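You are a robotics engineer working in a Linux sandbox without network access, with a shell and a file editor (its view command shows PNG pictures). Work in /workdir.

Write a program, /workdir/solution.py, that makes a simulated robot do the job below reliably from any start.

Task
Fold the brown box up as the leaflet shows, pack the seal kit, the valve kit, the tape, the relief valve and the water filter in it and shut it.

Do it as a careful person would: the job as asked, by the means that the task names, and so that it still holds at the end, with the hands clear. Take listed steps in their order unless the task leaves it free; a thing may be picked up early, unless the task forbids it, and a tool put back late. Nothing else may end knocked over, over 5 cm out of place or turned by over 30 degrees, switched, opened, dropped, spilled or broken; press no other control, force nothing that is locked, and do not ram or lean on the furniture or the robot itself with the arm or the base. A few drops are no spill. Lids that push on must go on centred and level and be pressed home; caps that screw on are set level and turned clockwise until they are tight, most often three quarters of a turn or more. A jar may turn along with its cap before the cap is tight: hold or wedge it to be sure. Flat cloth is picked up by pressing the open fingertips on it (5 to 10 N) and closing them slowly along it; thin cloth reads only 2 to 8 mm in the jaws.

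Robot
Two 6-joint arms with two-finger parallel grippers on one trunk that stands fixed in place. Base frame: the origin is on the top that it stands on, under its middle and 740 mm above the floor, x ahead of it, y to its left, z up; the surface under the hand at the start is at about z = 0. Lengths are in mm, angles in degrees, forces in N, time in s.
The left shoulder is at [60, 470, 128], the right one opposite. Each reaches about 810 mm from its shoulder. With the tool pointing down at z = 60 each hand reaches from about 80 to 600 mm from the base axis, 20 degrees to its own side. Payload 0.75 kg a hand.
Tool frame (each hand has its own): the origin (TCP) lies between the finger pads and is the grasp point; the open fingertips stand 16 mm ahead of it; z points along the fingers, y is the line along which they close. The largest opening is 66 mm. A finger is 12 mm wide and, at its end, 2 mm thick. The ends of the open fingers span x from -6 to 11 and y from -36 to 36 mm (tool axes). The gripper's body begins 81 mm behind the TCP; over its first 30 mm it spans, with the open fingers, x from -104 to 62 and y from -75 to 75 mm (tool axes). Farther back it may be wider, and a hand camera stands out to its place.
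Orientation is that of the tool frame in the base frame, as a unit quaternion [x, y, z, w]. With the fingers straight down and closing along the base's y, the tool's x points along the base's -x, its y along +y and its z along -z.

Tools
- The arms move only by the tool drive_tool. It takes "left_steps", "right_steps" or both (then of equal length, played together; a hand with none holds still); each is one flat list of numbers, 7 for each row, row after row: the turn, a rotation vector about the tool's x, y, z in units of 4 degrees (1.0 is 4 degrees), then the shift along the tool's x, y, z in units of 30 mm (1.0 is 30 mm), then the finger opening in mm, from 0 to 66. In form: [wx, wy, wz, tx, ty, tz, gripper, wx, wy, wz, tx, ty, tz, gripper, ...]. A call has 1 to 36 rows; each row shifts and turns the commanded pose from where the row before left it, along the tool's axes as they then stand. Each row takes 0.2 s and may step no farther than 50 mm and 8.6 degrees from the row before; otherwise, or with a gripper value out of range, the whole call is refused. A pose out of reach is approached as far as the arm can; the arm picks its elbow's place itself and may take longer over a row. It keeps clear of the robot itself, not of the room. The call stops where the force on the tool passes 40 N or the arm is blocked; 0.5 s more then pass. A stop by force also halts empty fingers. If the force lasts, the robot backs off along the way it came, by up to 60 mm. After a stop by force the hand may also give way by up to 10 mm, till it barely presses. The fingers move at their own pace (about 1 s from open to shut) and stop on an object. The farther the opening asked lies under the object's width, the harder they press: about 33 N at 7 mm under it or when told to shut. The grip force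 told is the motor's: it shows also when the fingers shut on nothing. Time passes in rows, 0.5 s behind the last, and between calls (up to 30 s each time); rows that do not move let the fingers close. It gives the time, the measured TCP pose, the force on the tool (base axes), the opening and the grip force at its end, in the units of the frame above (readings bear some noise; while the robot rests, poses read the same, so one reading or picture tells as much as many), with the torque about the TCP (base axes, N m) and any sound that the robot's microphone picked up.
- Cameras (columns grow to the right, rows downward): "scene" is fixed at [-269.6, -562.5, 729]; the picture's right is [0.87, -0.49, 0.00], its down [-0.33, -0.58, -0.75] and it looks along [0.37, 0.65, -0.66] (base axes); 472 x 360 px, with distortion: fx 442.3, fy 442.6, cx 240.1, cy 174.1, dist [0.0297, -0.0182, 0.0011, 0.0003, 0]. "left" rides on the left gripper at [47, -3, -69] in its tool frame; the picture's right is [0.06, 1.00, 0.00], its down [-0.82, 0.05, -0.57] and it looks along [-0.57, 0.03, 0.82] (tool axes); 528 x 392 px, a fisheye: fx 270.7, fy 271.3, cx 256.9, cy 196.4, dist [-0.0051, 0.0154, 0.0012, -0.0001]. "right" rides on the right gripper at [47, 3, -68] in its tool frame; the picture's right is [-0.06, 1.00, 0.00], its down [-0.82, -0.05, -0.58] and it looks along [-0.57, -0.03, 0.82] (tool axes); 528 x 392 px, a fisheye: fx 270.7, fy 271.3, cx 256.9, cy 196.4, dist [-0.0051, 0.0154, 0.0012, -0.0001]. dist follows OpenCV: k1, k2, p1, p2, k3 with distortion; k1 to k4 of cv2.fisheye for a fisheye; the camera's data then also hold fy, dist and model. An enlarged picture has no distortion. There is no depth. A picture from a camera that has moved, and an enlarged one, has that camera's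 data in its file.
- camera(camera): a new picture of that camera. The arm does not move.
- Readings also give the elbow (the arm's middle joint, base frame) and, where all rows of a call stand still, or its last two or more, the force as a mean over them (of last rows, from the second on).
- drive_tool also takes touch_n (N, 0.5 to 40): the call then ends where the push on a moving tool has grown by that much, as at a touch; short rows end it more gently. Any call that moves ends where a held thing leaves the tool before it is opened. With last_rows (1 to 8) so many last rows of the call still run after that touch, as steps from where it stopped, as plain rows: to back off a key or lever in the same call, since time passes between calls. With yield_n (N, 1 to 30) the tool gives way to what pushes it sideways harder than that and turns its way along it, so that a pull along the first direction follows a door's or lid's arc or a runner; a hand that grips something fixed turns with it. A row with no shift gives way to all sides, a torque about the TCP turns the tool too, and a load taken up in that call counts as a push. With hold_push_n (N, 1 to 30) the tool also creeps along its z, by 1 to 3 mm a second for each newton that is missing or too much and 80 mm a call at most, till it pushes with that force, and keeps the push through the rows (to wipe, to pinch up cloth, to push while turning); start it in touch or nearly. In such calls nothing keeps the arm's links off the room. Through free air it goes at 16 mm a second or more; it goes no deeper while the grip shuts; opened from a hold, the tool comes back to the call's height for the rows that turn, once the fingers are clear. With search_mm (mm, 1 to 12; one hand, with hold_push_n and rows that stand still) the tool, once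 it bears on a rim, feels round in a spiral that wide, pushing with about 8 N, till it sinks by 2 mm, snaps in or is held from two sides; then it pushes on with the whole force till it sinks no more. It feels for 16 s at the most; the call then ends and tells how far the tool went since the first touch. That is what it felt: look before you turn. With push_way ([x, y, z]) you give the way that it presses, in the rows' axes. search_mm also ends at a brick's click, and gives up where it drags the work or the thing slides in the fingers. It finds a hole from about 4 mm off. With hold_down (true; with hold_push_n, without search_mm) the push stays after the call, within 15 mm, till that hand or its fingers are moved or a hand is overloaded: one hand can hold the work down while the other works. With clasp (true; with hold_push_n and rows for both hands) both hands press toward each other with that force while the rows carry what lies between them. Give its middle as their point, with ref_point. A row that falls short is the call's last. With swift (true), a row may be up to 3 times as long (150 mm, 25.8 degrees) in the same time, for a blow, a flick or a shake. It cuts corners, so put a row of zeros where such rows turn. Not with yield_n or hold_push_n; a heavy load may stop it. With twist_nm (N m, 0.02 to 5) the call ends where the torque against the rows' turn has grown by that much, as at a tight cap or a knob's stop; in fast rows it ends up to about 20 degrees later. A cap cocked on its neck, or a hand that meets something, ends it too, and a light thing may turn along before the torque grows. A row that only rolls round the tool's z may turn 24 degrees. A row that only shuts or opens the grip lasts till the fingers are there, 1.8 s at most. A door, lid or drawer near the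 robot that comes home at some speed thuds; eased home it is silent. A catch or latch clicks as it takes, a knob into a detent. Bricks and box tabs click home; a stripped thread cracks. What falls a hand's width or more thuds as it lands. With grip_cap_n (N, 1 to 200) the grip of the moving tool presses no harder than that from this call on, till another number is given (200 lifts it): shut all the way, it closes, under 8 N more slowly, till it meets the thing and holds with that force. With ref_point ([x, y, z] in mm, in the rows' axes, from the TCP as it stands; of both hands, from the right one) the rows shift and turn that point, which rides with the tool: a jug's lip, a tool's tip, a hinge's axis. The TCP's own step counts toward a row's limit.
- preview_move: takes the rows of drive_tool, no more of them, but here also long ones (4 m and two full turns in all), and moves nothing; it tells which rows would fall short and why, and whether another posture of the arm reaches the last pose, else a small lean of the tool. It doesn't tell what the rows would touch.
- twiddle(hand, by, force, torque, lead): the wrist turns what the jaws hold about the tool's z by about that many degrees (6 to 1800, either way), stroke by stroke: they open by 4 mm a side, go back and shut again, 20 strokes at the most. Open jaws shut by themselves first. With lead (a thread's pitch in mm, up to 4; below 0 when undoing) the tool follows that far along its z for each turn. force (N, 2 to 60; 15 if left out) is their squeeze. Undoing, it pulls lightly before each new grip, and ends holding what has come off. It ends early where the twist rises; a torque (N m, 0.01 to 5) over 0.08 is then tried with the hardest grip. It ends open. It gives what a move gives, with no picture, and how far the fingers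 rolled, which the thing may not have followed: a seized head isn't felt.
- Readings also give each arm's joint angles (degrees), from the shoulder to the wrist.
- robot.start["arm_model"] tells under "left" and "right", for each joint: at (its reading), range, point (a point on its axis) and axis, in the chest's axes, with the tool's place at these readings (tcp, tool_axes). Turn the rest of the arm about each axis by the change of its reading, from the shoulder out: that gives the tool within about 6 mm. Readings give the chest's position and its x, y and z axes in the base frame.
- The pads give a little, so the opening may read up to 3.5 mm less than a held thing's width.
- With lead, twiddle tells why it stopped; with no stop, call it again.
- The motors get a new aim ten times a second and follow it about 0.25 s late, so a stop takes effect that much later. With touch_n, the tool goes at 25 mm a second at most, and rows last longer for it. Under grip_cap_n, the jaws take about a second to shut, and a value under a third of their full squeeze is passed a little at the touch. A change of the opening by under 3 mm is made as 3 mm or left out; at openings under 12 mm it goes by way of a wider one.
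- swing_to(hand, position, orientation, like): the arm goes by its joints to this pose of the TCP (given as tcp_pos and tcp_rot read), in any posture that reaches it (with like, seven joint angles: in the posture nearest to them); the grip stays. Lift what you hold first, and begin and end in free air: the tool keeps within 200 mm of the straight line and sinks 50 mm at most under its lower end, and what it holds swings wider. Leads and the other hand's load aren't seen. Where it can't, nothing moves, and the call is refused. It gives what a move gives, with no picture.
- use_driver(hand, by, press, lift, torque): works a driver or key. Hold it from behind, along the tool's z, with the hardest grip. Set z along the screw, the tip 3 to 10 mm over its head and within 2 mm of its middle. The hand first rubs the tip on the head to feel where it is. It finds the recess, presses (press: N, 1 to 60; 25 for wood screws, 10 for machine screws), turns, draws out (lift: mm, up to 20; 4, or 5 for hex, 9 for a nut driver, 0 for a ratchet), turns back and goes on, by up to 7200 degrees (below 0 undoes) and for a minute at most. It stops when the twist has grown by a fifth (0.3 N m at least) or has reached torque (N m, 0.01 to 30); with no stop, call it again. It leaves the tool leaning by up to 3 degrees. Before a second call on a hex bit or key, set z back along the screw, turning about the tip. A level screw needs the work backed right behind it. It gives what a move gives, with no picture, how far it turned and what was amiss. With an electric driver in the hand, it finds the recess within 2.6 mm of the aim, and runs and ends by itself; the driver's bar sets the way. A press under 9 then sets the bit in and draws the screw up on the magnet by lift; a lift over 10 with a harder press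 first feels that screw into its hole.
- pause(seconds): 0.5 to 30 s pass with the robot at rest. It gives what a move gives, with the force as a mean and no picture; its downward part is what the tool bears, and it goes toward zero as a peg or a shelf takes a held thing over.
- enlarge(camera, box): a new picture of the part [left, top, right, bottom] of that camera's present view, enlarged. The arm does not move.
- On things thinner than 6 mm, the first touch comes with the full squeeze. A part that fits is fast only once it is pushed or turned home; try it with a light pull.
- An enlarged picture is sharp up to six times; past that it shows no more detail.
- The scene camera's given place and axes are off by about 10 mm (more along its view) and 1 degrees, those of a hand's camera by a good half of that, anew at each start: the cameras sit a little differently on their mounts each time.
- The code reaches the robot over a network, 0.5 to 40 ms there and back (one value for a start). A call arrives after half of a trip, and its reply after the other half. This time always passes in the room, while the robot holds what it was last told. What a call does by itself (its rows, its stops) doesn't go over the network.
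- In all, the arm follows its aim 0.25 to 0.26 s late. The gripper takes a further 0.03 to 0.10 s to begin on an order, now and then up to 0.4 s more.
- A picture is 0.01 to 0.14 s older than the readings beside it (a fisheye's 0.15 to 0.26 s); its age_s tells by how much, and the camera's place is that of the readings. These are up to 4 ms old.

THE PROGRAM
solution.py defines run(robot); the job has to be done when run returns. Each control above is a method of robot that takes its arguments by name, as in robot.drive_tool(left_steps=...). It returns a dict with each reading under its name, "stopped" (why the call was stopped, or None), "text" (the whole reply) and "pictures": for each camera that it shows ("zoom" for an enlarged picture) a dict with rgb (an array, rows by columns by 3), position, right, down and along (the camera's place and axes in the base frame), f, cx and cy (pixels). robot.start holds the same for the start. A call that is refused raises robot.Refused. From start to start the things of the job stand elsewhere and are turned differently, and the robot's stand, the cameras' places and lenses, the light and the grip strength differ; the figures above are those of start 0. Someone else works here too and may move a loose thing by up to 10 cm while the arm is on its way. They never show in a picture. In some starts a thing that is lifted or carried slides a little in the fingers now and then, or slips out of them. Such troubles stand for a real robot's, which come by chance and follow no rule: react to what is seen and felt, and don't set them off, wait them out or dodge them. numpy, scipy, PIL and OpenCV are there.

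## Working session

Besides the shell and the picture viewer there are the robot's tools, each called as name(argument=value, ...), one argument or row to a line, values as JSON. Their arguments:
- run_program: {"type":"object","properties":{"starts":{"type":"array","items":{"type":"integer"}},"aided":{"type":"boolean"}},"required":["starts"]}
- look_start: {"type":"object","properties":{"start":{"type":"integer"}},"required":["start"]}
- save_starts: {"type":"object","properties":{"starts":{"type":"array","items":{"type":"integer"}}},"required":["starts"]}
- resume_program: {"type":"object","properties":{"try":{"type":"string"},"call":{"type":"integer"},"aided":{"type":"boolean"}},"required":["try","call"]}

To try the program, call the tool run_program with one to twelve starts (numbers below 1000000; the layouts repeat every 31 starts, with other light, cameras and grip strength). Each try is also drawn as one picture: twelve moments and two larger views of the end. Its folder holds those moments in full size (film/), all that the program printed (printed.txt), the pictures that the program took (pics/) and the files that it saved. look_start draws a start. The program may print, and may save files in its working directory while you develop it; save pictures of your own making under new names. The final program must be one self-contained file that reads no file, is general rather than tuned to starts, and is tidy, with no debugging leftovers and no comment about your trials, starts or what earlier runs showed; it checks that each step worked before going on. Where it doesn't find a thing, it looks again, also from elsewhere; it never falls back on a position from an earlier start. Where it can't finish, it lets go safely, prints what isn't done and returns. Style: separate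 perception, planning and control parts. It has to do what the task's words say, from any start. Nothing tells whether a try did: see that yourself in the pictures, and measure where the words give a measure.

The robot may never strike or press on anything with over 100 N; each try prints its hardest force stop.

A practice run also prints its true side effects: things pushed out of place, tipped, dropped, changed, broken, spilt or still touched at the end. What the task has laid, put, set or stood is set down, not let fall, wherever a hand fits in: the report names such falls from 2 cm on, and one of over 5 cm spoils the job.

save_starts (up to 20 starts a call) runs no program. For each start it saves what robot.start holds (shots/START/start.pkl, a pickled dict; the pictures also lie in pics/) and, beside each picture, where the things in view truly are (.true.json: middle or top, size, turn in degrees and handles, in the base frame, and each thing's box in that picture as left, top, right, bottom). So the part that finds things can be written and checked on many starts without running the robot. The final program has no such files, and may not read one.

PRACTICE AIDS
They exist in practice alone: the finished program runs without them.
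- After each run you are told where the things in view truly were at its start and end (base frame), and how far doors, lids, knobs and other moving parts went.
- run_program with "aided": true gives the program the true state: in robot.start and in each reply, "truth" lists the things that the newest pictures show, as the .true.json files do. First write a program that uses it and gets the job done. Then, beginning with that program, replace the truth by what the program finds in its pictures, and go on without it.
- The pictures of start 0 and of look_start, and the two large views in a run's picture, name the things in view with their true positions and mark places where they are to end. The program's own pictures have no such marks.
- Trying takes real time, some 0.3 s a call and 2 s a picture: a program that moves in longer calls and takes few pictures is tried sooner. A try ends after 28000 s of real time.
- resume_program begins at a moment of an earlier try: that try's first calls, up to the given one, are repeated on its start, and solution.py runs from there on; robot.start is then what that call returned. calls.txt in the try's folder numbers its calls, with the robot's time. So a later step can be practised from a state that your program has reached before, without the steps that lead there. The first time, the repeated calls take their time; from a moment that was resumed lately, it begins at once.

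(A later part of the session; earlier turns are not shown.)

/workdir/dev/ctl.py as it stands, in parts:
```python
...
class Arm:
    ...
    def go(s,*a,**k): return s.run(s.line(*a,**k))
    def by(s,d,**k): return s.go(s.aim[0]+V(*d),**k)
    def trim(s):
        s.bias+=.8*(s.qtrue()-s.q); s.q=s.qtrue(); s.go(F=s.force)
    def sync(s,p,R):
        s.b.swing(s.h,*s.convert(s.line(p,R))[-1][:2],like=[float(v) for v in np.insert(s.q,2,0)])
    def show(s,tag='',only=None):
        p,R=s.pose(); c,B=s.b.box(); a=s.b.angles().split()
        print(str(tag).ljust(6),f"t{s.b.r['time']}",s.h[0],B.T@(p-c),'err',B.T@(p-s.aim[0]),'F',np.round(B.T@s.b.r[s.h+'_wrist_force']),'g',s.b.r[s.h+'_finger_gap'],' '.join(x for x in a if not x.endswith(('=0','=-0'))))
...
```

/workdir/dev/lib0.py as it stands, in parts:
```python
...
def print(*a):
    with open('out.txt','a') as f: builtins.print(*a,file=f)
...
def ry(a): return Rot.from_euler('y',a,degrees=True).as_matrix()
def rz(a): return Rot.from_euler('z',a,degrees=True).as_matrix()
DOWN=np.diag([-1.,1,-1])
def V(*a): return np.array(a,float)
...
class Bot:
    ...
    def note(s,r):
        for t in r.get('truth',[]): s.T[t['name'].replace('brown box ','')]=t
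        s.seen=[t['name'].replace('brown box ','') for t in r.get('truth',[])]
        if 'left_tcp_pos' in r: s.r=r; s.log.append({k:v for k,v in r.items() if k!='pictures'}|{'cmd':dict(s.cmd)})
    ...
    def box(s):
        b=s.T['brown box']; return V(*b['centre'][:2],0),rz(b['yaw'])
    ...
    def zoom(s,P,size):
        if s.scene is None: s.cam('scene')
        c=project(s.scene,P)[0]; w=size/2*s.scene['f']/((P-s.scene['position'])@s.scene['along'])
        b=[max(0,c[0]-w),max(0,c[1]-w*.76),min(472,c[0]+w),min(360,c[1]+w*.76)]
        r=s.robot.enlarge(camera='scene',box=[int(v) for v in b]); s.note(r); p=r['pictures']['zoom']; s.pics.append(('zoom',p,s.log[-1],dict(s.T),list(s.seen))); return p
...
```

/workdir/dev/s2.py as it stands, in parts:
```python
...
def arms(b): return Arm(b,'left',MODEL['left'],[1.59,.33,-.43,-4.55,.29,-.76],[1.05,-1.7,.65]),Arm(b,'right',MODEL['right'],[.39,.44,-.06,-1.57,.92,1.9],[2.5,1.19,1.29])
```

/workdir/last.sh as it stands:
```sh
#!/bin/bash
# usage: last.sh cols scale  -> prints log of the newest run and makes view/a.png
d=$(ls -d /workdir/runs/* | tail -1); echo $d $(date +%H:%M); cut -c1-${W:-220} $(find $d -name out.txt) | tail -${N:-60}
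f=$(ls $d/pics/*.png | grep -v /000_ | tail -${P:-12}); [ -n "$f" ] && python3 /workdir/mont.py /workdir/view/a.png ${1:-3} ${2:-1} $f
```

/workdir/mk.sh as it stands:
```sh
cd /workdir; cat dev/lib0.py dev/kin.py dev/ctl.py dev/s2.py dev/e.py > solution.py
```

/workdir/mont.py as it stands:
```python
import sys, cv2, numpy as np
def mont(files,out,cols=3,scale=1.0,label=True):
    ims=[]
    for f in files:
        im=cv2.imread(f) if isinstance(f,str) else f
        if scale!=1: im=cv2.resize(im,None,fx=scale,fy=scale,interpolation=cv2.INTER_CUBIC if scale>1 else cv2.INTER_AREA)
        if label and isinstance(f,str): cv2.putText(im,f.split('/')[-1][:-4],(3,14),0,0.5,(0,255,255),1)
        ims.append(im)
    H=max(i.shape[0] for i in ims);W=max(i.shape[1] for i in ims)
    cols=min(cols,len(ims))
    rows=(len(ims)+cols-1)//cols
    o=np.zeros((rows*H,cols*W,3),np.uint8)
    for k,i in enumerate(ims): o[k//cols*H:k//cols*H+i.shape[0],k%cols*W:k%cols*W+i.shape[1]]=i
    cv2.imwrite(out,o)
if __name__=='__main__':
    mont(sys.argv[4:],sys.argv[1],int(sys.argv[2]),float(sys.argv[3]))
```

```bash
cd /workdir && cat dev/lib0.py dev/kin.py dev/ctl.py dev/s2.py dev/e.py
```

```text
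import numpy as np, json, time, pickle, cv2
from scipy.spatial.transform import Rotation as Rot
np.set_printoptions(precision=1,suppress=True,linewidth=200)
import builtins
def print(*a):
    with open('out.txt','a') as f: builtins.print(*a,file=f)
def rx(a): return Rot.from_euler('x',a,degrees=True).as_matrix()
def ry(a): return Rot.from_euler('y',a,degrees=True).as_matrix()
def rz(a): return Rot.from_euler('z',a,degrees=True).as_matrix()
DOWN=np.diag([-1.,1,-1])
def V(*a): return np.array(a,float)
def unit(v): return np.asarray(v,float)/np.linalg.norm(v)
def frame(z,y=None,x=None):
    z=unit(z)
    if y is not None: x=unit(np.cross(y,z)); y=np.cross(z,x)
    else: y=unit(np.cross(z,x)); x=np.cross(y,z)
    return np.c_[x,y,z]
def project(pic,P):
    P=np.atleast_2d(P)-pic['position']; X=P@pic['right'];Y=P@pic['down'];Z=P@pic['along']
    m=pic.get('model'); k=pic.get('dist')
    if m=='fisheye':
        r=np.hypot(X,Y)+1e-9; t=np.arctan2(r,Z); td=t*(1+k[0]*t**2+k[1]*t**4+k[2]*t**6+k[3]*t**8); x=X/r*td;y=Y/r*td
    else:
        x=X/Z;y=Y/Z
        if m=='radial':
            r2=x*x+y*y; s=1+k[0]*r2+k[1]*r2**2+k[4]*r2**3
            x,y=x*s+2*k[2]*x*y+k[3]*(r2+2*x*x),y*s+k[2]*(r2+2*y*y)+2*k[3]*x*y
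    return np.c_[pic['f']*x+pic['cx'],pic.get('fy',pic['f'])*y+pic['cy']]
class Bot:
    def __init__(s,robot,scene=None):
        s.robot=robot; s.r=robot.start; s.cmd={}; s.grip={}; s.log=[]; s.pics=[]
        s.scene=scene or s.r['pictures'].get('scene')
        if 'left_tcp_pos' not in s.r: s.r=robot.pause(seconds=0.5)
        s.T={}; s.note(s.r)
        for h in ('left','right'): s.cmd[h]=s.pose(h); s.grip[h]=s.r[h+'_finger_gap'] if s.r[h+'_finger_force']<3 else 0
    def note(s,r):
        for t in r.get('truth',[]): s.T[t['name'].replace('brown box ','')]=t
        s.seen=[t['name'].replace('brown box ','') for t in r.get('truth',[])]
        if 'left_tcp_pos' in r: s.r=r; s.log.append({k:v for k,v in r.items() if k!='pictures'}|{'cmd':dict(s.cmd)})
    def pose(s,h): return np.array(s.r[h+'_tcp_pos']),Rot.from_quat(s.r[h+'_tcp_rot']).as_matrix()
    def box(s):
        b=s.T['brown box']; return V(*b['centre'][:2],0),rz(b['yaw'])
    def angles(s):
        b=s.T['brown box']
        return f"box{[int(v) for v in b['centre']]},{b['yaw']:.0f},t{b['tilt']} "+' '.join(''.join(w[0] for w in n.split())+f"={s.T[n]['now']:.0f}" for n in sorted(s.seen) if 'now' in s.T[n])
    def path(s,paths,**kw):
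        n=max(len(p) for p in paths.values())
        paths={h:list(p)+[p[-1]]*(n-len(p)) for h,p in paths.items()}
        for a in range(0,n,36):
            args={}
            for h,ps in paths.items():
                rows=[];p0,R0=s.cmd[h]
                for w in ps[a:a+36]:
                    p,R=w[:2]
                    if len(w)>2 and w[2] is not None: s.grip[h]=w[2]
                    rows+=[*(np.degrees(Rot.from_matrix(R0.T@R).as_rotvec())/4),*(R0.T@(p-p0)/30),s.grip[h]]; p0,R0=p,R
                s.cmd[h]=(p0,R0); args[h+'_steps']=[float(v) for v in rows]
            s.note(s.robot.drive_tool(**args,**kw))
            extra=[l for l in s.r['text'].split('\n') if not l.startswith(('time','left_','right_','chest','left joints','right joints','stops so far','stopped in'))]
            if extra or s.r['stopped']: print('  !',s.r['stopped'],[e[:200] for e in extra])
            if s.r['stopped'] or 'out of reach' in s.r['text'] or 'hold_push_n' in kw:
                for h in paths: s.cmd[h]=s.pose(h)
                if 'hold_push_n' not in kw: return False
        return True
    def line(s,h,p,R=None,g=None,step=30,turn=8,n=None,frm=None):
        p0,R0=frm or s.cmd[h]; R=R0 if R is None else R; p=p0 if p is None else np.array(p,float)
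        rv=Rot.from_matrix(R0.T@R).as_rotvec()
        n=n or max(1,int(np.ceil(max(np.linalg.norm(p-p0)/step,np.degrees(np.linalg.norm(rv))/turn))))
        return [(p0+(p-p0)*i/n,R0@Rot.from_rotvec(rv*i/n).as_matrix(),g) for i in range(1,n+1)]
    def go(s,h,p,R=None,g=None,step=30,turn=8,n=None,**kw): return s.path({h:s.line(h,p,R,g,step,turn,n)},**kw)
    def by(s,h,d,**kw): return s.go(h,s.cmd[h][0]+V(*d),**kw)
    def swing(s,h,p,R,like=None):
        kw={'like':like} if like else {}
        s.note(s.robot.swing_to(hand=h,position=[float(v) for v in p],orientation=[float(v) for v in Rot.from_matrix(R).as_quat()],**kw)); s.cmd[h]=(np.array(p,float),R)
    def show(s,h,tag=''):
        p,R=s.pose(h); print(tag,f"t{s.r['time']}",h[0],p,'err',p-s.cmd[h][0],np.degrees(Rot.from_matrix(R@s.cmd[h][1].T).as_rotvec()),'F',V(*s.r[h+'_wrist_force']),'g',s.r[h+'_finger_gap'],s.angles())
    def cam(s,c):
        r=s.robot.camera(camera=c); s.note(r); p=r['pictures'][c]; s.pics.append((c,p,s.log[-1],dict(s.T),list(s.seen)))
        if c=='scene': s.scene=p
        return p
    def zoom(s,P,size):
        if s.scene is None: s.cam('scene')
        c=project(s.scene,P)[0]; w=size/2*s.scene['f']/((P-s.scene['position'])@s.scene['along'])
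        b=[max(0,c[0]-w),max(0,c[1]-w*.76),min(472,c[0]+w),min(360,c[1]+w*.76)]
        r=s.robot.enlarge(camera='scene',box=[int(v) for v in b]); s.note(r); p=r['pictures']['zoom']; s.pics.append(('zoom',p,s.log[-1],dict(s.T),list(s.seen))); return p
    def save(s): pickle.dump((s.log,s.pics),open('log.pkl','wb'))
def run(robot):
    b=Bot(robot); t=time.time()
    try: exp(b)
    finally: b.save(); print('real',round(time.time()-t))
class Kin:
    """Kinematics from arm_model (6 real joints)."""
    def __init__(s,m,chest=(0,0,128.)):
        idx=[0,1,3,4,5,6]
        s.at=np.array(m['at'])[idx]; s.pt=np.array(m['point'])[idx]+chest; s.ax=np.array([unit(a) for a in np.array(m['axis'])[idx]])
        s.rng=np.array(m['range'])[idx]; s.tcp=np.array(m['tcp'])+chest
        u,_,vt=np.linalg.svd(np.array(m['tool_axes']).T); s.R=u@vt
    def fk(s,q,full=False):
        R=np.eye(3);t=np.zeros(3);pts=[];axs=[]
        Rs=Rot.from_rotvec(s.ax*np.radians(q-s.at)[:,None]).as_matrix()
        for j in range(6):
            pts.append(R@s.pt[j]+t);axs.append(R@s.ax[j])
            t=t+R@(s.pt[j]-Rs[j]@s.pt[j]);R=R@Rs[j]
        if full: return R@s.tcp+t,R@s.R,np.array(pts),np.array(axs)
        return R@s.tcp+t,R@s.R
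    def ik(s,p,R,q):
        q=np.array(q,float)
        for i in range(60):
            p0,R0,pts,axs=s.fk(q,True)
            e=np.r_[p-p0,200*Rot.from_matrix(R@R0.T).as_rotvec()]
            if np.abs(e).max()<.02: break
            J=np.r_[np.cross(axs,p0-pts).T,200*axs.T]
            d=np.degrees(np.linalg.solve(J.T@J+4*np.eye(6),J.T@e)); d*=min(1,15/np.abs(d).max())
            q=np.clip(q+d,s.rng[:,0],s.rng[:,1])
        return q,np.abs(e).max()
def q6(r,h): return np.array(r[h+'_joint angles'])[[0,1,3,4,5,6]]
MASSES=((0.8,1,2,.7,1),(0.35,2,3,.5,2),(0.4,3,4,.5,3),(0.15,4,5,.4,4))
def grav(K,q):
    p,R,pts,axs=K.fk(q,True)
    ms=[(m,pts[a]*(1-t)+pts[b]*t,k) for m,a,b,t,k in MASSES]+[(0.85,pts[5]+R@V(-20,0,0),5)]
    return np.array([sum(m*9.81e-3*(axs[j][1]*(c-pts[j])[0]-axs[j][0]*(c-pts[j])[1]) for m,c,k in ms if k>=j) for j in range(6)])
TIP=V(3,0,16)
class Arm:
    """poses are TRUE poses of the fingertip centre"""
    def __init__(s,b,h,model,off,shift):
        s.b=b;s.h=h;s.K=Kin(model);s.off=np.array(off);s.shift=np.array(shift)
        s.fr=V(.28,.38,.55,.18,.15,.35); s.frg=V(0,.035,0,0,0,0); s.sag=V(0,.14,.11,.3,.3,0); s.comp=V(.2,.125,.125,.3,.2,.5); s.bias=np.zeros(6); s.lead=np.zeros(6); s.reset()
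    def reset(s): s.q=s.qtrue(); s.aim=s.pose(); s.force=np.zeros(3)
    def qtrue(s): return s.K.ik(*s.b.pose(s.h),q6(s.b.r,s.h))[0]+s.off
    def pose(s):
        p,R=s.K.fk(s.qtrue()); return p+s.shift+R@TIP,R
    def command(s,q,F):
        p,R,pts,axs=s.K.fk(q,True); g=grav(s.K,q)
        tau=np.cross(axs,p+R@TIP-pts)@F/1000
        return s.K.fk(q-s.off-s.sag*g+s.lead*(s.fr+s.frg*np.abs(g))-s.bias+s.comp*tau)
    def convert(s,ws):
        out=[]
        for w in ws:
            p,R,g,F=w
            q,e=s.K.ik(p-s.shift-R@TIP,R,s.q)
            if e>.5: print('  IK fail',s.h,p,round(e,1),q)
            s.lead=np.clip(s.lead+(q-s.q)/.08,-1,1); s.q=q; s.aim=(p,R); s.force=F
            out.append((*s.command(q,F),g))
        return out
    def line(s,p=None,R=None,g=None,F=(0,0,0),step=25,turn=6,n=None,frm=None):
        p0,R0=frm[:2] if frm else s.aim; F0=frm[3] if frm else s.force
        L=s.b.line(s.h,p,R,g,step,turn,n,frm=(p0,R0))
        return [(*w,F0+(V(*F)-F0)*(i+1)/len(L)) for i,w in enumerate(L)]
    def run(s,ws,**kw): return s.b.path({s.h:s.convert(ws)},**kw)
    def go(s,*a,**k): return s.run(s.line(*a,**k))
    def by(s,d,**k): return s.go(s.aim[0]+V(*d),**k)
    def trim(s):
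        s.bias+=.8*(s.qtrue()-s.q); s.q=s.qtrue(); s.go(F=s.force)
    def sync(s,p,R):
        s.b.swing(s.h,*s.convert(s.line(p,R))[-1][:2],like=[float(v) for v in np.insert(s.q,2,0)])
    def show(s,tag='',only=None):
        p,R=s.pose(); c,B=s.b.box(); a=s.b.angles().split()
        print(str(tag).ljust(6),f"t{s.b.r['time']}",s.h[0],B.T@(p-c),'err',B.T@(p-s.aim[0]),'F',np.round(B.T@s.b.r[s.h+'_wrist_force']),'g',s.b.r[s.h+'_finger_gap'],' '.join(x for x in a if not x.endswith(('=0','=-0'))))
def both(A,wa,Bm,wb): return A.b.path({A.h:A.convert(wa),Bm.h:Bm.convert(wb)})
MODEL={'left': {'at': [4.8, -7.32, 0.0, 91.15, -0.08, 97.31, 4.73], 'range': [[-175.0, 175.0], [-104.0, 70.0], [0.0, 0.0], [2.0, 178.0], [-175.0, 175.0], [-105.0, 126.0], [-175.0, 175.0]], 'point': [[60.0, 470.0, -48.0], [60.0, 470.0, 0.0], [60.0, 470.0, 0.0], [80.8, 468.3, 305.2], [278.9, 451.6, 326.7], [378.0, 443.3, 337.4], [375.9, 443.6, 232.7]], 'axis': [[0.0, 0.0, -1.0], [0.0836, 0.9965, 0.0], [0.0, 0.0, 0.0], [0.0836, 0.9965, 0.0], [-0.9907, 0.0831, -0.1075], [0.0835, 0.9965, 0.0014], [0.0197, -0.003, 0.9998]], 'slides': [False, False, False, False, False, False, False], 'tcp': [374.1, 443.9, 137.7], 'tool_axes': [[-0.9998, 0.0002, 0.0189], [0.0002, 1.0, 0.003], [-0.0189, 0.003, -0.9998]]}, 'right': {'at': [0.05, -3.68, 0.0, 99.31, 0.0, 85.52, -0.33], 'range': [[-175.0, 175.0], [-104.0, 70.0], [0.0, 0.0], [2.0, 178.0], [-175.0, 175.0], [-105.0, 126.0], [-175.0, 175.0]], 'point': [[60.0, -470.0, -48.0], [60.0, -470.0, 0.0], [60.0, -470.0, 0.0], [100.2, -470.0, 303.2], [299.2, -469.8, 283.6], [398.7, -469.7, 273.8], [396.6, -469.7, 169.1]], 'axis': [[0.0, 0.0, 1.0], [-0.0009, 1.0, 0.0], [0.0, 0.0, 0.0], [-0.0009, 1.0, 0.0], [0.9952, 0.0009, -0.0981], [-0.0009, 1.0, 0.0001], [-0.0201, 0.0, -0.9998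]], 'slides': [False, False, False, False, False, False, False], 'tcp': [394.8, -469.7, 74.1], 'tool_axes': [[-0.9998, -0.0058, 0.0193], [-0.0058, 1.0, 0.0002], [-0.0193, 0.0, -0.9998]]}}
def arms(b): return Arm(b,'left',MODEL['left'],[1.59,.33,-.43,-4.55,.29,-.76],[1.05,-1.7,.65]),Arm(b,'right',MODEL['right'],[.39,.44,-.06,-1.57,.92,1.9],[2.5,1.19,1.29])
def exp(b):
    F,K=arms(b); c,B=V(186,-96,0),rz(-165.2); W=lambda *p: c+B@V(*p)
    F.sync(V(260,250,200),rz(-45)@DOWN); K.sync(V(260,-300,200),rz(45)@DOWN)
    RF=B@rz(90)@ry(-35)@DOWN
    F.go(W(-20,0,60),RF,66); F.go(W(-20,0,14),step=10); F.trim(); F.show('F')
    F.go(W(-20,0,6.5),step=3); F.show('F'); F.go(F=(0,0,-10),n=2); F.show('F')
    R=B@ry(25)@rz(-90)@DOWN; y=20
    K.go(W(170,y,60),R,0); K.go(W(166,y,10),step=10); K.trim(); K.show()
    b.zoom(W(130,30,20),220)
    K.go(W(165,y,1.5),step=3); K.show('down')
    for x in (160,157,154): K.go(W(x,y,1.5),step=2); K.show(x)
    def arc(a,r): K.go(W(106.5+r*np.cos(np.radians(a)),y,1+r*np.sin(np.radians(a))),step=3); K.show(a)
    for a in [3,6,10,15,20,30,45,60,75,90]:
        arc(a,47)
        if a in(15,45,90): b.zoom(W(130,30,20),220)
    K.go(W(170,y,20),step=10); K.show();  b.zoom(W(130,30,20),220)
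    for i in range(2):
        b.note(b.robot.pause(seconds=3)); K.show()
```

View /workdir/start0/pics/000_scene.png

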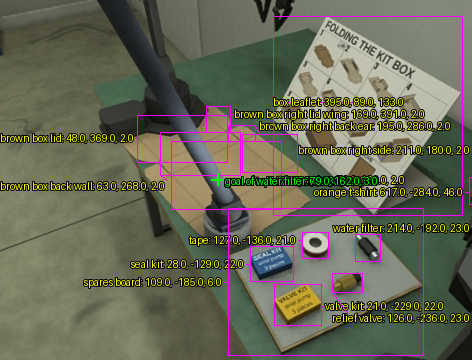

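```bash
cd /workdir && P=6 N=40 ./last.sh 3 1; ls runs; cat runs/011_start2/calls.txt | head -50; python3 -c "
import json;d=json.load(open([f for f in __import__('glob').glob('shots/2/pics/*scene*.true.json')][0]))
for t in (d if isinstance(d,list) else d.get('things',d)):
    if 'side' in t['name'] or t['name']=='brown box' or 'inner' in t['name']: print(t)
"
```

```text
/workdir/runs/011_start2 08:59
F      t8.9 l [-19.    0.   13.7] err [ 1.  -0.1 -0.3] F [ 2. -5.  1.] g 65.9 box[186, -96, 2],-165,t0
F      t10.0 l [-17.8  -0.8   7.9] err [ 2.2 -0.9  1.4] F [1. 2. 4.] g 65.9 box[186, -96, 2],-165,t0
F      t11.1 l [-17.8  -1.1   6.4] err [ 2.2 -1.2 -0.1] F [ 1. -1.  8.] g 65.9 box[186, -96, 2],-165,t0
       t16.7 r [167.   17.1  10.1] err [ 0.9 -2.3  0.1] F [-1.  5.  0.] g 0.0 box[186, -96, 2],-165,t0
down   t17.9 r [166.3  18.6   2.2] err [ 1.2 -0.9  0.7] F [ 2. -1.  8.] g 0.0 box[186, -96, 2],-165,t0
160    t19.0 r [166.3  18.6   2.2] err [ 6.3 -0.8  0.7] F [ 5. -2.  6.] g 0.0 box[186, -96, 2],-165,t0
157    t19.9 r [160.9  18.4   2.1] err [ 3.8 -1.   0.6] F [ 4. -4.  1.] g 0.0 box[186, -96, 2],-165,t0
154    t20.9 r [160.7  18.    2. ] err [ 6.7 -1.4  0.5] F [ 6. -5. -0.] g 0.0 box[186, -96, 2],-165,t0
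3      t21.6 r [161.1  18.4   3. ] err [ 6.6 -0.8 -0.5] F [ 5. -2. -3.] g 0.0 box[187, -96, 2],-165,t0
6      t22.4 r [155.3  17.    6.7] err [ 1.  -2.2  0.8] F [ 0. -1. -3.] g 0.0 box[187, -96, 2],-165,t0
10     t23.3 r [154.6  16.2  10.7] err [ 0.8 -3.   1.5] F [ 1. -1. -4.] g 0.0 box[187, -96, 2],-165,t0
15     t24.3 r [153.5  17.   14. ] err [ 0.6 -2.2  0.9] F [ 1.  1. -4.] g 0.0 box[187, -96, 2],-165,t0
20     t25.2 r [151.8  17.4  18.8] err [ 0.1 -1.9  1.8] F [ 1.  1. -5.] g 0.0 box[187, -96, 2],-165,t0
30     t26.3 r [148.5  18.6  25.5] err [ 0.3 -0.6  1. ] F [ 1.  0. -4.] g 0.0 box[187, -96, 2],-165,t0
45     t27.9 r [140.5  18.2  34.8] err [-0.2 -1.   0.5] F [ 1.  1. -5.] g 0.0 box[187, -96, 2],-165,t0
60     t29.4 r [130.6  17.3  43.9] err [-0.4 -1.9  2.2] F [ 1. -1. -2.] g 0.0 box[187, -96, 2],-165,t0
75     t30.9 r [118.9  18.   47.4] err [-0.8 -1.3  1. ] F [ 1.  0. -4.] g 0.0 box[187, -96, 2],-165,t0
90     t32.5 r [106.4  16.9  49.8] err [-1.2 -2.4  1.8] F [ 2. -1. -3.] g 0.0 box[187, -96, 2],-165,t0
       t34.5 r [170.1  20.6  17.7] err [-1.   1.4 -2.3] F [-1.  0.  3.] g 0.0 box[187, -96, 2],-165,t0
       t38.1 r [170.9  20.1  17.3] err [-0.2  1.  -2.7] F [-0. -0.  2.] g 0.0 box[187, -96, 2],-165,t0
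       t41.6 r [171.1  20.1  17. ] err [ 0.   0.9 -3. ] F [-0. -1.  2.] g 0.0 box[187, -96, 2],-165,t0
real 92
003_start17
004_start0
005_start26
006_start26
007_start16
007_start2
008_start11
008_start2
009_start21
010_start2
011_start2
1 1.6 s swing_to
2 3.1 s swing_to
3 6.6 s drive_tool
4 8.2 s drive_tool
5 8.9 s drive_tool
6 10.0 s drive_tool
7 11.1 s drive_tool
8 14.3 s drive_tool
9 16.0 s drive_tool
10 16.7 s drive_tool
11 16.8 s enlarge
12 17.9 s drive_tool
13 19.0 s drive_tool
14 19.9 s drive_tool
15 20.9 s drive_tool
16 21.6 s drive_tool
17 22.4 s drive_tool
18 23.3 s drive_tool
19 24.3 s drive_tool
20 24.3 s enlarge
21 25.2 s drive_tool
22 26.3 s drive_tool
23 27.9 s drive_tool
24 27.9 s enlarge
25 29.4 s drive_tool
26 30.9 s drive_tool
27 32.5 s drive_tool
28 32.5 s enlarge
29 34.5 s drive_tool
30 34.6 s enlarge
31 38.1 s pause
32 41.6 s pause
{'name': 'brown box', 'centre': [186.0, -96.0, 2.0], 'size': [213.0, 163.0, 3.0], 'yaw': -165.0, 'tilt': 0, 'foot_top_z': [0.0, 3.0], 'box': [169, 128, 261, 231]}
{'name': 'brown box inside', 'top': [186.0, -98.0, 3.0], 'size': [186.0, 126.0], 'yaw': -165.0}
```

View /workdir/view/a.png

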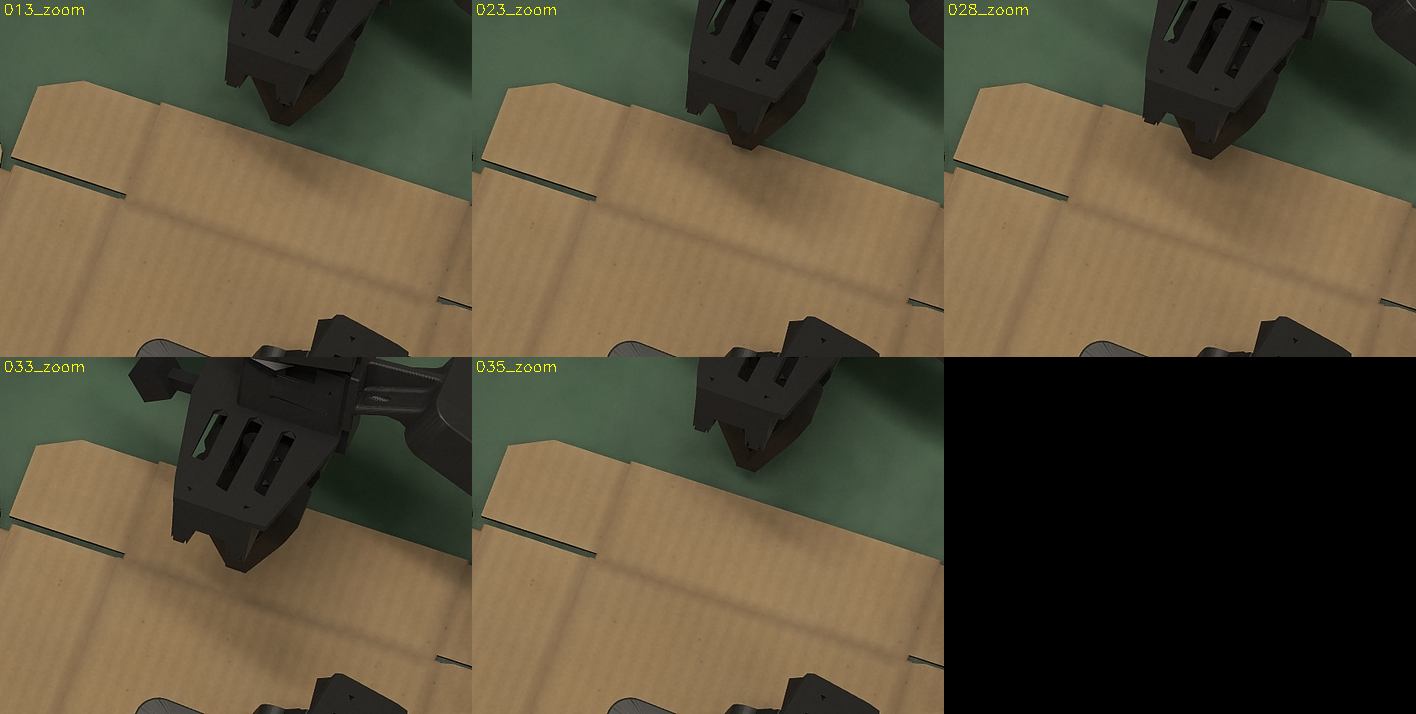

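```bash
cd /workdir && cat > dev/e.py <<'E'
def exp(b):
    F,K=arms(b); c,B=V(186,-96,0),rz(-165.2)
    def W(*p):
        c,B=b.box(); return c+B@V(*p)
    F.sync(V(260,250,200),rz(-45)@DOWN); K.sync(V(260,-300,200),rz(45)@DOWN)
    RF=B@rz(90)@ry(-35)@DOWN
    F.go(W(-20,0,60),RF,66); F.go(W(-20,0,14),step=10); F.trim(); F.show('F')
    F.go(W(-20,0,6.5),step=3); F.go(F=(0,0,-20),n=2); F.show('F')
    y=0
    for name,R,g,dx in (('t25',B@ry(25)@rz(-90)@DOWN,0,0),('t50',B@ry(50)@rz(-90)@DOWN,0,0),('t0',B@ry(8)@rz(-90)@DOWN,0,0)):
        print('==',name)
        K.go(W(175,y,60),R,g); K.go(W(168,y,10),step=10); K.trim(); K.show()
        b.zoom(W(130,30,20),220)
        K.go(W(165,y,2.4),step=3); K.show('down')
        K.go(W(161,y,2.2),step=2); K.show('edge')
        K.go(F=B@V(-14,0,0),n=3); K.show('push')
        x0=K.aim[0].copy()
        for a in [2,4,6,10,15,20,30]:
            r=np.radians(a); K.go(x0+B@V(53*(np.cos(r)-1),0,53*np.sin(r)),F=B@V(-14*np.cos(r),0,-14*np.sin(r)),step=1.5); K.show(a)
        b.zoom(W(130,30,20),220)
        K.go(W(185,y,50),step=10); K.show('off')
E
./mk.sh
```

```text
(no output)
```

run_program(
  starts=[2],
  aided=true,
)

```text
start 2: the program ran to its end; ended at 65 s after 55 calls; force stops 0; side effects: kit box is still touched; picture: runs/012_start2/film.png
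truly, at the start (base frame, mm): brown box middle [186.0, -96.0, 2.0], turned -165.0 degrees; seal kit middle [210.0, 186.0, 22.0], turned 177.0 degrees; brown box inside top [186.0, -98.0, 3.0], turned -165.0 degrees; valve kit middle [212.0, 286.0, 22.0], turned -178.0 degrees; tape middle [110.0, 189.0, 21.0], turned 89.0 degrees; relief valve middle [107.0, 289.0, 23.0], turned 89.0 degrees; water filter middle [21.0, 241.0, 23.0], turned 179.0 degrees; brown box lid flap middle [265.0, -395.0, 2.0], turned to 0.0 degrees (shut 90.0, open 0.0); brown box left lid wing middle [359.0, -272.0, 2.0], turned to 0.0 degrees (shut 90.0, open 0.0); brown box lid middle [240.0, -300.0, 2.0], turned to -0.0 degrees (shut 90.0, open 0.0); brown box right lid wing middle [123.0, -335.0, 2.0], turned to 0.0 degrees (shut 90.0, open 0.0); brown box left back ear middle [342.0, -166.0, 2.0], turned to 0.0 degrees (shut 90.0, open 0.0); brown box back wall middle [214.0, -201.0, 2.0], turned to -0.0 degrees (shut 90.0, open 0.0); spares board middle [126.0, 239.0, 6.0], turned 89.0 degrees; brown box right back ear middle [85.0, -234.0, 2.0], turned to 0.0 degrees (shut 90.0, open 0.0)
truly, at the end (base frame, mm): brown box middle [188.0, -96.0, 2.0], turned -165.0 degrees; seal kit middle [210.0, 186.0, 22.0], turned 177.0 degrees; brown box inside top [188.0, -98.0, 3.0], turned -165.0 degrees; valve kit middle [212.0, 286.0, 22.0], turned -178.0 degrees; tape middle [110.0, 189.0, 21.0], turned 89.0 degrees; relief valve middle [107.0, 289.0, 23.0], turned 89.0 degrees; water filter middle [21.0, 241.0, 23.0], turned 179.0 degrees; brown box right side middle [59.0, -130.0, 2.0], turned to 0.8 degrees (shut 90.0, open 0.0); brown box front wall middle [160.0, 9.0, 2.0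], turned to 0.0 degrees (shut 90.0, open 0.0); brown box left side middle [316.0, -62.0, 2.0], turned to 0.1 degrees (shut 90.0, open 0.0); brown box back wall middle [216.0, -201.0, 2.0], turned to 0.0 degrees (shut 90.0, open 0.0); brown box wall top middle [152.0, 37.0, 2.0], turned to -0.0 degrees (shut 90.0, open 0.0); brown box right front ear middle [31.0, -26.0, 2.0], turned to 0.1 degrees (shut 90.0, open 0.0); brown box right back ear middle [87.0, -234.0, 2.0], turned to 0.0 degrees (shut 90.0, open 0.0); brown box left front ear middle [288.0, 42.0, 2.0], turned to -0.0 degrees (shut 90.0, open 0.0); brown box inner wall middle [144.0, 66.0, 2.0], turned to -0.0 degrees (shut 90.0, open 0.0)
truly, parts that move: brown box lid flap turns from 90 (shut) to 0 (open) degrees: 0 at the start, 0 to 0 on the way, 0 at the end; brown box left lid wing turns from 90 (shut) to 0 (open) degrees: 0 at the start, 0 to 0 on the way, 0 at the end; brown box lid turns from 90 (shut) to 0 (open) degrees: -0 at the start, -0 to -0 on the way, -0 at the end; brown box right lid wing turns from 90 (shut) to 0 (open) degrees: 0 at the start, 0 to 0 on the way, 0 at the end; brown box left back ear turns from 90 (shut) to 0 (open) degrees: 0 at the start, 0 to 0 on the way, 0 at the end; brown box back wall turns from 90 (shut) to 0 (open) degrees: -0 at the start, -0 to -0 on the way, 0 at the end; brown box right back ear turns from 90 (shut) to 0 (open) degrees: 0 at the start, 0 to 0 on the way, 0 at the end; brown box left front ear turns from 90 (shut) to 0 (open) degrees: -0 at the start, -0 to -0 on the way, -0 at the end
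```

```bash
cd /workdir && P=6 N=50 ./last.sh 3 1
```

```text
/workdir/runs/012_start2 09:03
F      t8.9 l [-18.1   0.6  14.9] err [1.9 0.6 0.9] F [ 2. -7.  2.] g 65.9 box[186, -96, 2],-165,t0
F      t10.9 l [-19.2  -0.4   6.3] err [ 0.8 -0.4 -0.2] F [ 1. -2. 14.] g 65.9 box[186, -96, 2],-165,t0
== t25
       t16.5 r [168.   -3.   10.4] err [ 0.  -3.   0.4] F [-0.  5.  1.] g 0.0 box[186, -96, 2],-165,t0
down   t17.7 r [166.3  -1.    2.3] err [ 1.3 -1.  -0.1] F [ 1. -2.  3.] g 0.0 box[186, -96, 2],-165,t0
edge   t18.8 r [166.1  -1.    2. ] err [ 5.1 -1.  -0.2] F [ 5. -2.  6.] g 0.0 box[186, -96, 2],-165,t0
push   t19.9 r [161.2  -0.9   2.2] err [-0.7 -0.6 -0. ] F [ 5. -2.  3.] g 0.0 box[187, -96, 2],-165,t0
2      t20.9 r [160.6   1.2   3.5] err [-1.3  1.4 -0.5] F [ 4.  1. -5.] g 0.0 box[187, -96, 2],-165,t0
4      t21.8 r [156.3  -0.9   7. ] err [-5.5 -0.6  1.1] F [ 2.  1. -4.] g 0.0 box[187, -96, 2],-165,t0
6      t22.7 r [155.7  -1.    8.7] err [-5.9 -0.8  0.9] F [ 1.  1. -4.] g 0.0 box[187, -96, 2],-165,t0
10     t23.8 r [155.   -0.7  13. ] err [-6.2 -0.5  1.6] F [ 0. -0. -4.] g 0.0 box[187, -96, 2],-165,t0
15     t25.2 r [153.    0.   16.2] err [-7.2  0.3  0.3] F [ 1.  1. -4.] g 0.0 box[187, -96, 2],-165,t0
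20     t26.5 r [151.7  -0.   20.6] err [-7.1  0.2  0.3] F [ 1.  1. -4.] g 0.0 box[187, -96, 2],-165,t0
30     t28.4 r [148.7   1.1  27.3] err [-6.2  1.3 -1.4] F [ 1.  0. -4.] g 0.0 box[187, -96, 2],-165,t0
off    t29.8 r [184.7  -2.9  50.9] err [-0.3 -2.9  0.9] F [-1.  1. -5.] g 0.0 box[187, -96, 2],-165,t0
== t50
       t33.8 r [166.9   1.3   9.9] err [-1.1  1.3 -0.1] F [-2.  1.  3.] g 0.0 box[187, -96, 2],-165,t0
down   t34.9 r [164.6  -0.3   2.9] err [-0.4 -0.3  0.5] F [ 0. -0.  4.] g 0.0 box[187, -96, 2],-165,t0
edge   t36.0 r [164.5  -0.3   2.6] err [ 3.5 -0.3  0.4] F [ 5. -3. -0.] g 0.0 box[187, -96, 2],-165,t0
push   t37.2 r [160.7   0.2   2.6] err [-0.3  0.2  0.4] F [ 7. -4. -0.] g 0.0 box[187, -96, 2],-165,t0
2      t38.1 r [160.7  -0.1   3.9] err [-0.3 -0.1 -0.2] F [ 4. -4. -4.] g 0.0 box[187, -96, 2],-165,t0 rs=1
4      t39.0 r [160.6  -0.1   5.7] err [-0.2 -0.1 -0.2] F [ 5. -4. -6.] g 0.0 box[187, -96, 2],-165,t0 rs=3
6      t40.0 r [160.5   0.1   6.5] err [-0.2  0.1 -1.2] F [ 5. -4. -6.] g 0.0 box[187, -96, 2],-165,t0 rs=4
10     t41.1 r [153.3   2.9  10.5] err [-6.9  2.8 -0.9] F [ 1. -2. -4.] g 0.0 box[187, -96, 2],-165,t0
15     t42.4 r [153.4   3.2  15.3] err [-5.8  3.2 -0.6] F [ 1. -1. -4.] g 0.0 box[187, -96, 2],-165,t0
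20     t43.7 r [151.8   2.7  18.4] err [-6.   2.7 -2. ] F [ 1. -3. -4.] g 0.0 box[187, -96, 2],-165,t0
30     t45.7 r [149.3   3.2  27. ] err [-4.6  3.2 -1.7] F [ 2. -4. -4.] g 0.0 box[187, -96, 2],-165,t0
off    t47.0 r [185.7  -1.8  51.4] err [ 0.7 -1.8  1.4] F [-1.  1. -4.] g 0.0 box[187, -96, 2],-165,t0
== t0
       t51.6 r [167.6  -0.3  10.8] err [-0.4 -0.3  0.8] F [-1. -6. -2.] g 0.0 box[187, -96, 2],-165,t0
down   t52.8 r [164.    0.5   2.9] err [-1.   0.5  0.5] F [ 1. -0.  3.] g 0.0 box[187, -96, 2],-165,t0
edge   t53.9 r [162.6   1.2   1.7] err [ 1.6  1.2 -0.5] F [2. 5. 3.] g 0.0 box[187, -96, 2],-165,t0
push   t55.0 r [161.4   1.3   1.7] err [-0.6  1.5 -0.5] F [5. 5. 1.] g 0.0 box[188, -96, 2],-165,t0
2      t56.0 r [161.    1.3   4.2] err [-0.9  1.5  0.2] F [ 4.  0. -5.] g 0.0 box[188, -96, 2],-165,t0 rs=3
4      t56.9 r [160.9   1.2   5.9] err [-1.   1.5  0. ] F [ 4.  1. -6.] g 0.0 box[188, -96, 2],-165,t0 rs=5
6      t58.0 r [155.3   0.4   8.9] err [-6.3  0.7  1.2] F [ 0.  0. -4.] g 0.0 box[188, -96, 2],-165,t0 rs=1
10     t59.1 r [154.9  -0.6  12.7] err [-6.2 -0.3  1.3] F [ 1. -1. -4.] g 0.0 box[188, -96, 2],-165,t0 rs=1
15     t60.5 r [153.7   0.8  16.2] err [-6.5  1.1  0.3] F [ 1.  0. -4.] g 0.0 box[188, -96, 2],-165,t0 rs=1
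20     t61.8 r [152.2   1.   20.7] err [-6.5  1.2  0.4] F [ 1.  0. -5.] g 0.0 box[188, -96, 2],-165,t0 rs=1
30     t63.7 r [149.6   2.1  28.3] err [-5.3  2.3 -0.4] F [ 1.  1. -4.] g 0.0 box[188, -96, 2],-165,t0 rs=1
off    t65.1 r [184.7  -0.4  51.7] err [-0.3 -0.4  1.7] F [-1. -0. -4.] g 0.0 box[188, -96, 2],-165,t0 rs=1
real 152
```

```bash
cd /workdir && sed -i 's/s.comp=V(.2,.125,.125,.3,.2,.5)/s.comp=V(.7,.125,.135,.4,.8,3.)/' dev/ctl.py && cat > dev/e.py <<'E'
def exp(b):
    F,K=arms(b); c,B=V(186,-96,0),rz(-165.2)
    def W(*p):
        c,B=b.box(); return c+B@V(*p)
    F.sync(V(260,250,200),rz(-45)@DOWN); K.sync(V(260,-300,200),rz(45)@DOWN)
    RF=B@rz(90)@ry(-35)@DOWN
    F.go(W(-20,0,60),RF,66); F.go(W(-20,0,14),step=10); F.trim(); F.show('F')
    F.go(W(-20,0,6.5),step=3); F.go(F=(0,0,-20),n=2); F.show('F')
    y=0
    for name,R,g,dx in (('t8',B@ry(8)@rz(-90)@DOWN,0,0),):
        print('==',name)
        K.go(W(175,y,60),R,g); K.go(W(168,y,10),step=10); K.trim(); K.show()
        b.zoom(W(130,30,20),220)
        K.go(W(165,y,2.4),step=3); K.show('down')
        K.go(W(161,y,2.0),step=2); K.show('edge')
        K.go(F=B@V(-10,0,0),n=3); K.show('push'); F.show()
        x0=K.aim[0].copy()
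        for a in [2,4,6,8,10,15,20,30,45,60,75,90]:
            r=np.radians(a); K.go(x0+B@V(53*(np.cos(r)-1),0,53*np.sin(r)),F=B@V(-10*np.cos(r),0,-10*np.sin(r)),step=1.5); K.show(a)
            if a in(30,60,90): b.zoom(W(130,30,20),220)
        K.by(B@V(0,0,25),step=10); K.show('off')
        K.go(W(185,y,80),step=10); K.show('off')
        for i in range(3): b.note(b.robot.pause(seconds=3)); K.show()
E
./mk.sh
```

```text
(no output)
```

run_program(
  starts=[2],
  aided=true,
)

```text
start 2: the program ran to its end; ended at 53 s after 34 calls; force stops 0; side effects: kit box is still touched; picture: runs/013_start2/film.png
truly, at the start (base frame, mm): brown box middle [186.0, -96.0, 2.0], turned -165.0 degrees; seal kit middle [210.0, 186.0, 22.0], turned 177.0 degrees; brown box inside top [186.0, -98.0, 3.0], turned -165.0 degrees; valve kit middle [212.0, 286.0, 22.0], turned -178.0 degrees; tape middle [110.0, 189.0, 21.0], turned 89.0 degrees; relief valve middle [107.0, 289.0, 23.0], turned 89.0 degrees; water filter middle [21.0, 241.0, 23.0], turned 179.0 degrees; brown box lid flap middle [265.0, -395.0, 2.0], turned to 0.0 degrees (shut 90.0, open 0.0); brown box left lid wing middle [359.0, -272.0, 2.0], turned to 0.0 degrees (shut 90.0, open 0.0); brown box lid middle [240.0, -300.0, 2.0], turned to -0.0 degrees (shut 90.0, open 0.0); brown box right lid wing middle [123.0, -335.0, 2.0], turned to 0.0 degrees (shut 90.0, open 0.0); brown box left back ear middle [342.0, -166.0, 2.0], turned to 0.0 degrees (shut 90.0, open 0.0); brown box back wall middle [214.0, -201.0, 2.0], turned to -0.0 degrees (shut 90.0, open 0.0); spares board middle [126.0, 239.0, 6.0], turned 89.0 degrees; brown box right back ear middle [85.0, -234.0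, 2.0], turned to 0.0 degrees (shut 90.0, open 0.0)
truly, at the end (base frame, mm): brown box middle [189.0, -93.0, 2.0], turned -165.0 degrees; seal kit middle [210.0, 186.0, 22.0], turned 177.0 degrees; brown box inside top [190.0, -95.0, 3.0], turned -165.0 degrees; valve kit middle [212.0, 286.0, 22.0], turned -178.0 degrees; tape middle [110.0, 189.0, 21.0], turned 89.0 degrees; relief valve middle [107.0, 289.0, 23.0], turned 89.0 degrees; water filter middle [21.0, 241.0, 23.0], turned 179.0 degrees; brown box front wall middle [161.0, 11.0, 2.0], turned to 0.1 degrees (shut 90.0, open 0.0); brown box right side middle [61.0, -128.0, 2.0], turned to 0.8 degrees (shut 90.0, open 0.0); brown box left side middle [318.0, -59.0, 2.0], turned to 0.1 degrees (shut 90.0, open 0.0); brown box back wall middle [218.0, -198.0, 2.0], turned to 0.0 degrees (shut 90.0, open 0.0); brown box wall top middle [153.0, 40.0, 2.0], turned to -0.0 degrees (shut 90.0, open 0.0); brown box right front ear middle [33.0, -24.0, 2.0], turned to 0.1 degrees (shut 90.0, open 0.0); brown box right back ear middle [89.0, -232.0, 2.0], turned to 0.0 degrees (shut 90.0, open 0.0); brown box left front ear middle [290.0, 45.0, 2.0], turned to 0.0 degrees (shut 90.0, open 0.0); brown box inner wall middle [145.0, 68.0, 2.0], turned to -0.0 degrees (shut 90.0, open 0.0)
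truly, parts that move: brown box lid flap turns from 90 (shut) to 0 (open) degrees: 0 at the start, 0 to 0 on the way, 0 at the end; brown box left lid wing turns from 90 (shut) to 0 (open) degrees: 0 at the start, 0 to 0 on the way, 0 at the end; brown box lid turns from 90 (shut) to 0 (open) degrees: -0 at the start, -0 to -0 on the way, -0 at the end; brown box right lid wing turns from 90 (shut) to 0 (open) degrees: 0 at the start, 0 to 0 on the way, 0 at the end; brown box left back ear turns from 90 (shut) to 0 (open) degrees: 0 at the start, 0 to 0 on the way, 0 at the end; brown box back wall turns from 90 (shut) to 0 (open) degrees: -0 at the start, -0 to -0 on the way, 0 at the end; brown box right back ear turns from 90 (shut) to 0 (open) degrees: 0 at the start, 0 to 0 on the way, 0 at the end; brown box left front ear turns from 90 (shut) to 0 (open) degrees: -0 at the start, -0 to -0 on the way, 0 at the end
```

```bash
cd /workdir && P=6 N=50 ./last.sh 3 1
```

```text
/workdir/runs/013_start2 09:06
F      t8.9 l [-19.    0.8  14.8] err [1.  0.8 0.8] F [ 1. -7.  2.] g 65.9 box[186, -96, 2],-165,t0
F      t10.9 l [-19.7  -0.2   6.2] err [ 0.  -1.1 -0.3] F [ 0.  4. 12.] g 65.9 box[186, -95, 2],-165,t0
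== t8
       t16.5 r [169.1  -1.8   9.9] err [ 1.1 -1.8 -0.1] F [2. 5. 1.] g 0.0 box[186, -95, 2],-165,t0
down   t17.7 r [165.5  -0.7   2. ] err [ 0.5 -0.7 -0.4] F [ 1. -0.  3.] g 0.0 box[186, -95, 2],-165,t0
edge   t18.8 r [164.3  -0.5   1.6] err [ 3.3 -0.5 -0.4] F [3. 4. 6.] g 0.0 box[186, -95, 2],-165,t0
push   t19.9 r [161.3  -0.1   1.6] err [-2.9 -0.3 -0.4] F [7. 1. 2.] g 0.0 box[189, -94, 2],-165,t0
       t19.9 l [-19.1  -0.9   6.2] err [-2.5 -2.1 -0.3] F [-1.  4. 13.] g 65.9 box[189, -94, 2],-165,t0
2      t20.9 r [160.5   0.1   3.8] err [-3.7 -0.1 -0. ] F [ 6.  1. -6.] g 0.0 box[189, -94, 2],-165,t0 rs=2
4      t21.8 r [160.1   0.3   5.4] err [-3.9  0.1 -0.3] F [ 6. -1. -5.] g 0.0 box[189, -94, 2],-165,t0 rs=4
6      t22.7 r [149.    1.4   9.1] err [-14.9   1.2   1.5] F [ 0. -0. -4.] g 0.0 box[189, -94, 2],-165,t0 rs=1
8      t23.6 r [148.8   1.3   9.6] err [-14.8   1.1   0.2] F [ 1.  1. -4.] g 0.0 box[189, -94, 2],-165,t0 rs=1
10     t24.6 r [148.8   0.5  12.1] err [-14.5   0.3   0.9] F [ 1.  0. -4.] g 0.0 box[189, -94, 2],-165,t0 rs=1
15     t25.9 r [147.2   0.9  16.2] err [-15.1   0.7   0.5] F [ 2.  1. -4.] g 0.0 box[189, -94, 2],-165,t0 rs=1
20     t27.2 r [146.8   1.7  20.3] err [-14.2   1.5   0.1] F [-0. -0. -4.] g 0.0 box[189, -94, 2],-165,t0 rs=1
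30     t29.1 r [144.    2.6  28. ] err [-13.1   2.4  -0.5] F [-0.  1. -4.] g 0.0 box[189, -94, 2],-165,t0 rs=1
45     t31.7 r [138.4   2.1  38. ] err [-10.2   1.9  -1.5] F [ 0.  1. -4.] g 0.0 box[189, -94, 2],-165,t0 rs=1
60     t34.2 r [130.8   4.   44.7] err [-7.1  2.7 -3.2] F [ 0.  1. -5.] g 0.0 box[189, -93, 2],-165,t0 rs=1
75     t36.8 r [120.9   3.   52.2] err [-4.2  1.7 -1. ] F [ 1.  0. -4.] g 0.0 box[189, -93, 2],-165,t0 rs=1
90     t39.3 r [111.8   3.6  50.3] err [ 0.4  2.2 -4.7] F [3. 5. 1.] g 0.0 box[189, -93, 2],-165,t0 rs=1
off    t40.5 r [110.8   1.1  80.4] err [-0.6 -0.2  0.4] F [ 1.  0. -3.] g 0.0 box[189, -93, 2],-165,t0 rs=1
off    t42.7 r [184.3   1.2  80.6] err [-0.7  1.2  0.6] F [-0. -5. -2.] g 0.0 box[189, -93, 2],-165,t0 rs=1
       t46.2 r [185.3   2.1  80.7] err [0.3 2.1 0.7] F [ 1. -2. -2.] g 0.0 box[189, -93, 2],-165,t0 rs=1
       t49.8 r [185.3   2.1  80.9] err [0.3 2.1 0.9] F [-0. -1. -1.] g 0.0 box[189, -93, 2],-165,t0 rs=1
       t53.3 r [185.5   2.2  81. ] err [0.5 2.2 1. ] F [-1. -2. -0.] g 0.0 box[189, -93, 2],-165,t0 rs=1
real 115
```

```bash
cd /workdir && cat > dev/e.py <<'E'
def exp(b):
    F,K=arms(b); c,B=V(186,-96,0),rz(-165.2)
    def W(*p):
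        c,B=b.box(); return c+B@V(*p)
    F.sync(V(260,250,200),rz(-45)@DOWN); K.sync(V(260,-300,200),rz(45)@DOWN)
    RF=B@rz(90)@ry(-35)@DOWN
    F.go(W(0,0,60),RF,66); F.go(W(0,0,14),step=10); F.trim(); F.show('F')
    F.go(W(0,0,6.5),step=3); F.go(F=(0,0,-20),n=2); F.show('F')
    y=0
    for name,R,g,dx in (('t8',B@ry(-8)@rz(-90)@DOWN,0,0),):
        print('==',name)
        K.go(W(-175,y,60),R,g); K.go(W(-168,y,10),step=10); K.trim(); K.show()
        b.zoom(W(-130,0,20),300)
        K.go(W(-165,y,2.0),step=3); K.show('down')
        K.go(W(-161,y,1.5),step=2); K.show('edge')
        f=6
        K.go(F=B@V(f,0,0),n=3); K.show('push'); F.show()
        x0=K.aim[0].copy()
        for a in [2,4,6,8,10,15,20,30,45,60,75,90]:
            r=np.radians(a); K.go(x0+B@V(-53*(np.cos(r)-1),0,53*np.sin(r)),F=B@V(f*np.cos(r),0,-f*np.sin(r)),step=1.5); K.show(a)
            if a in(30,60,90): b.zoom(W(-130,0,20),300)
        K.by(B@V(0,0,25),step=10); K.show('off')
        K.go(W(-185,y,80),step=10); K.show('off')
        for i in range(3): b.note(b.robot.pause(seconds=3)); K.show()
        b.zoom(W(-130,0,20),300)
E
./mk.sh
```

```text
(no output)
```

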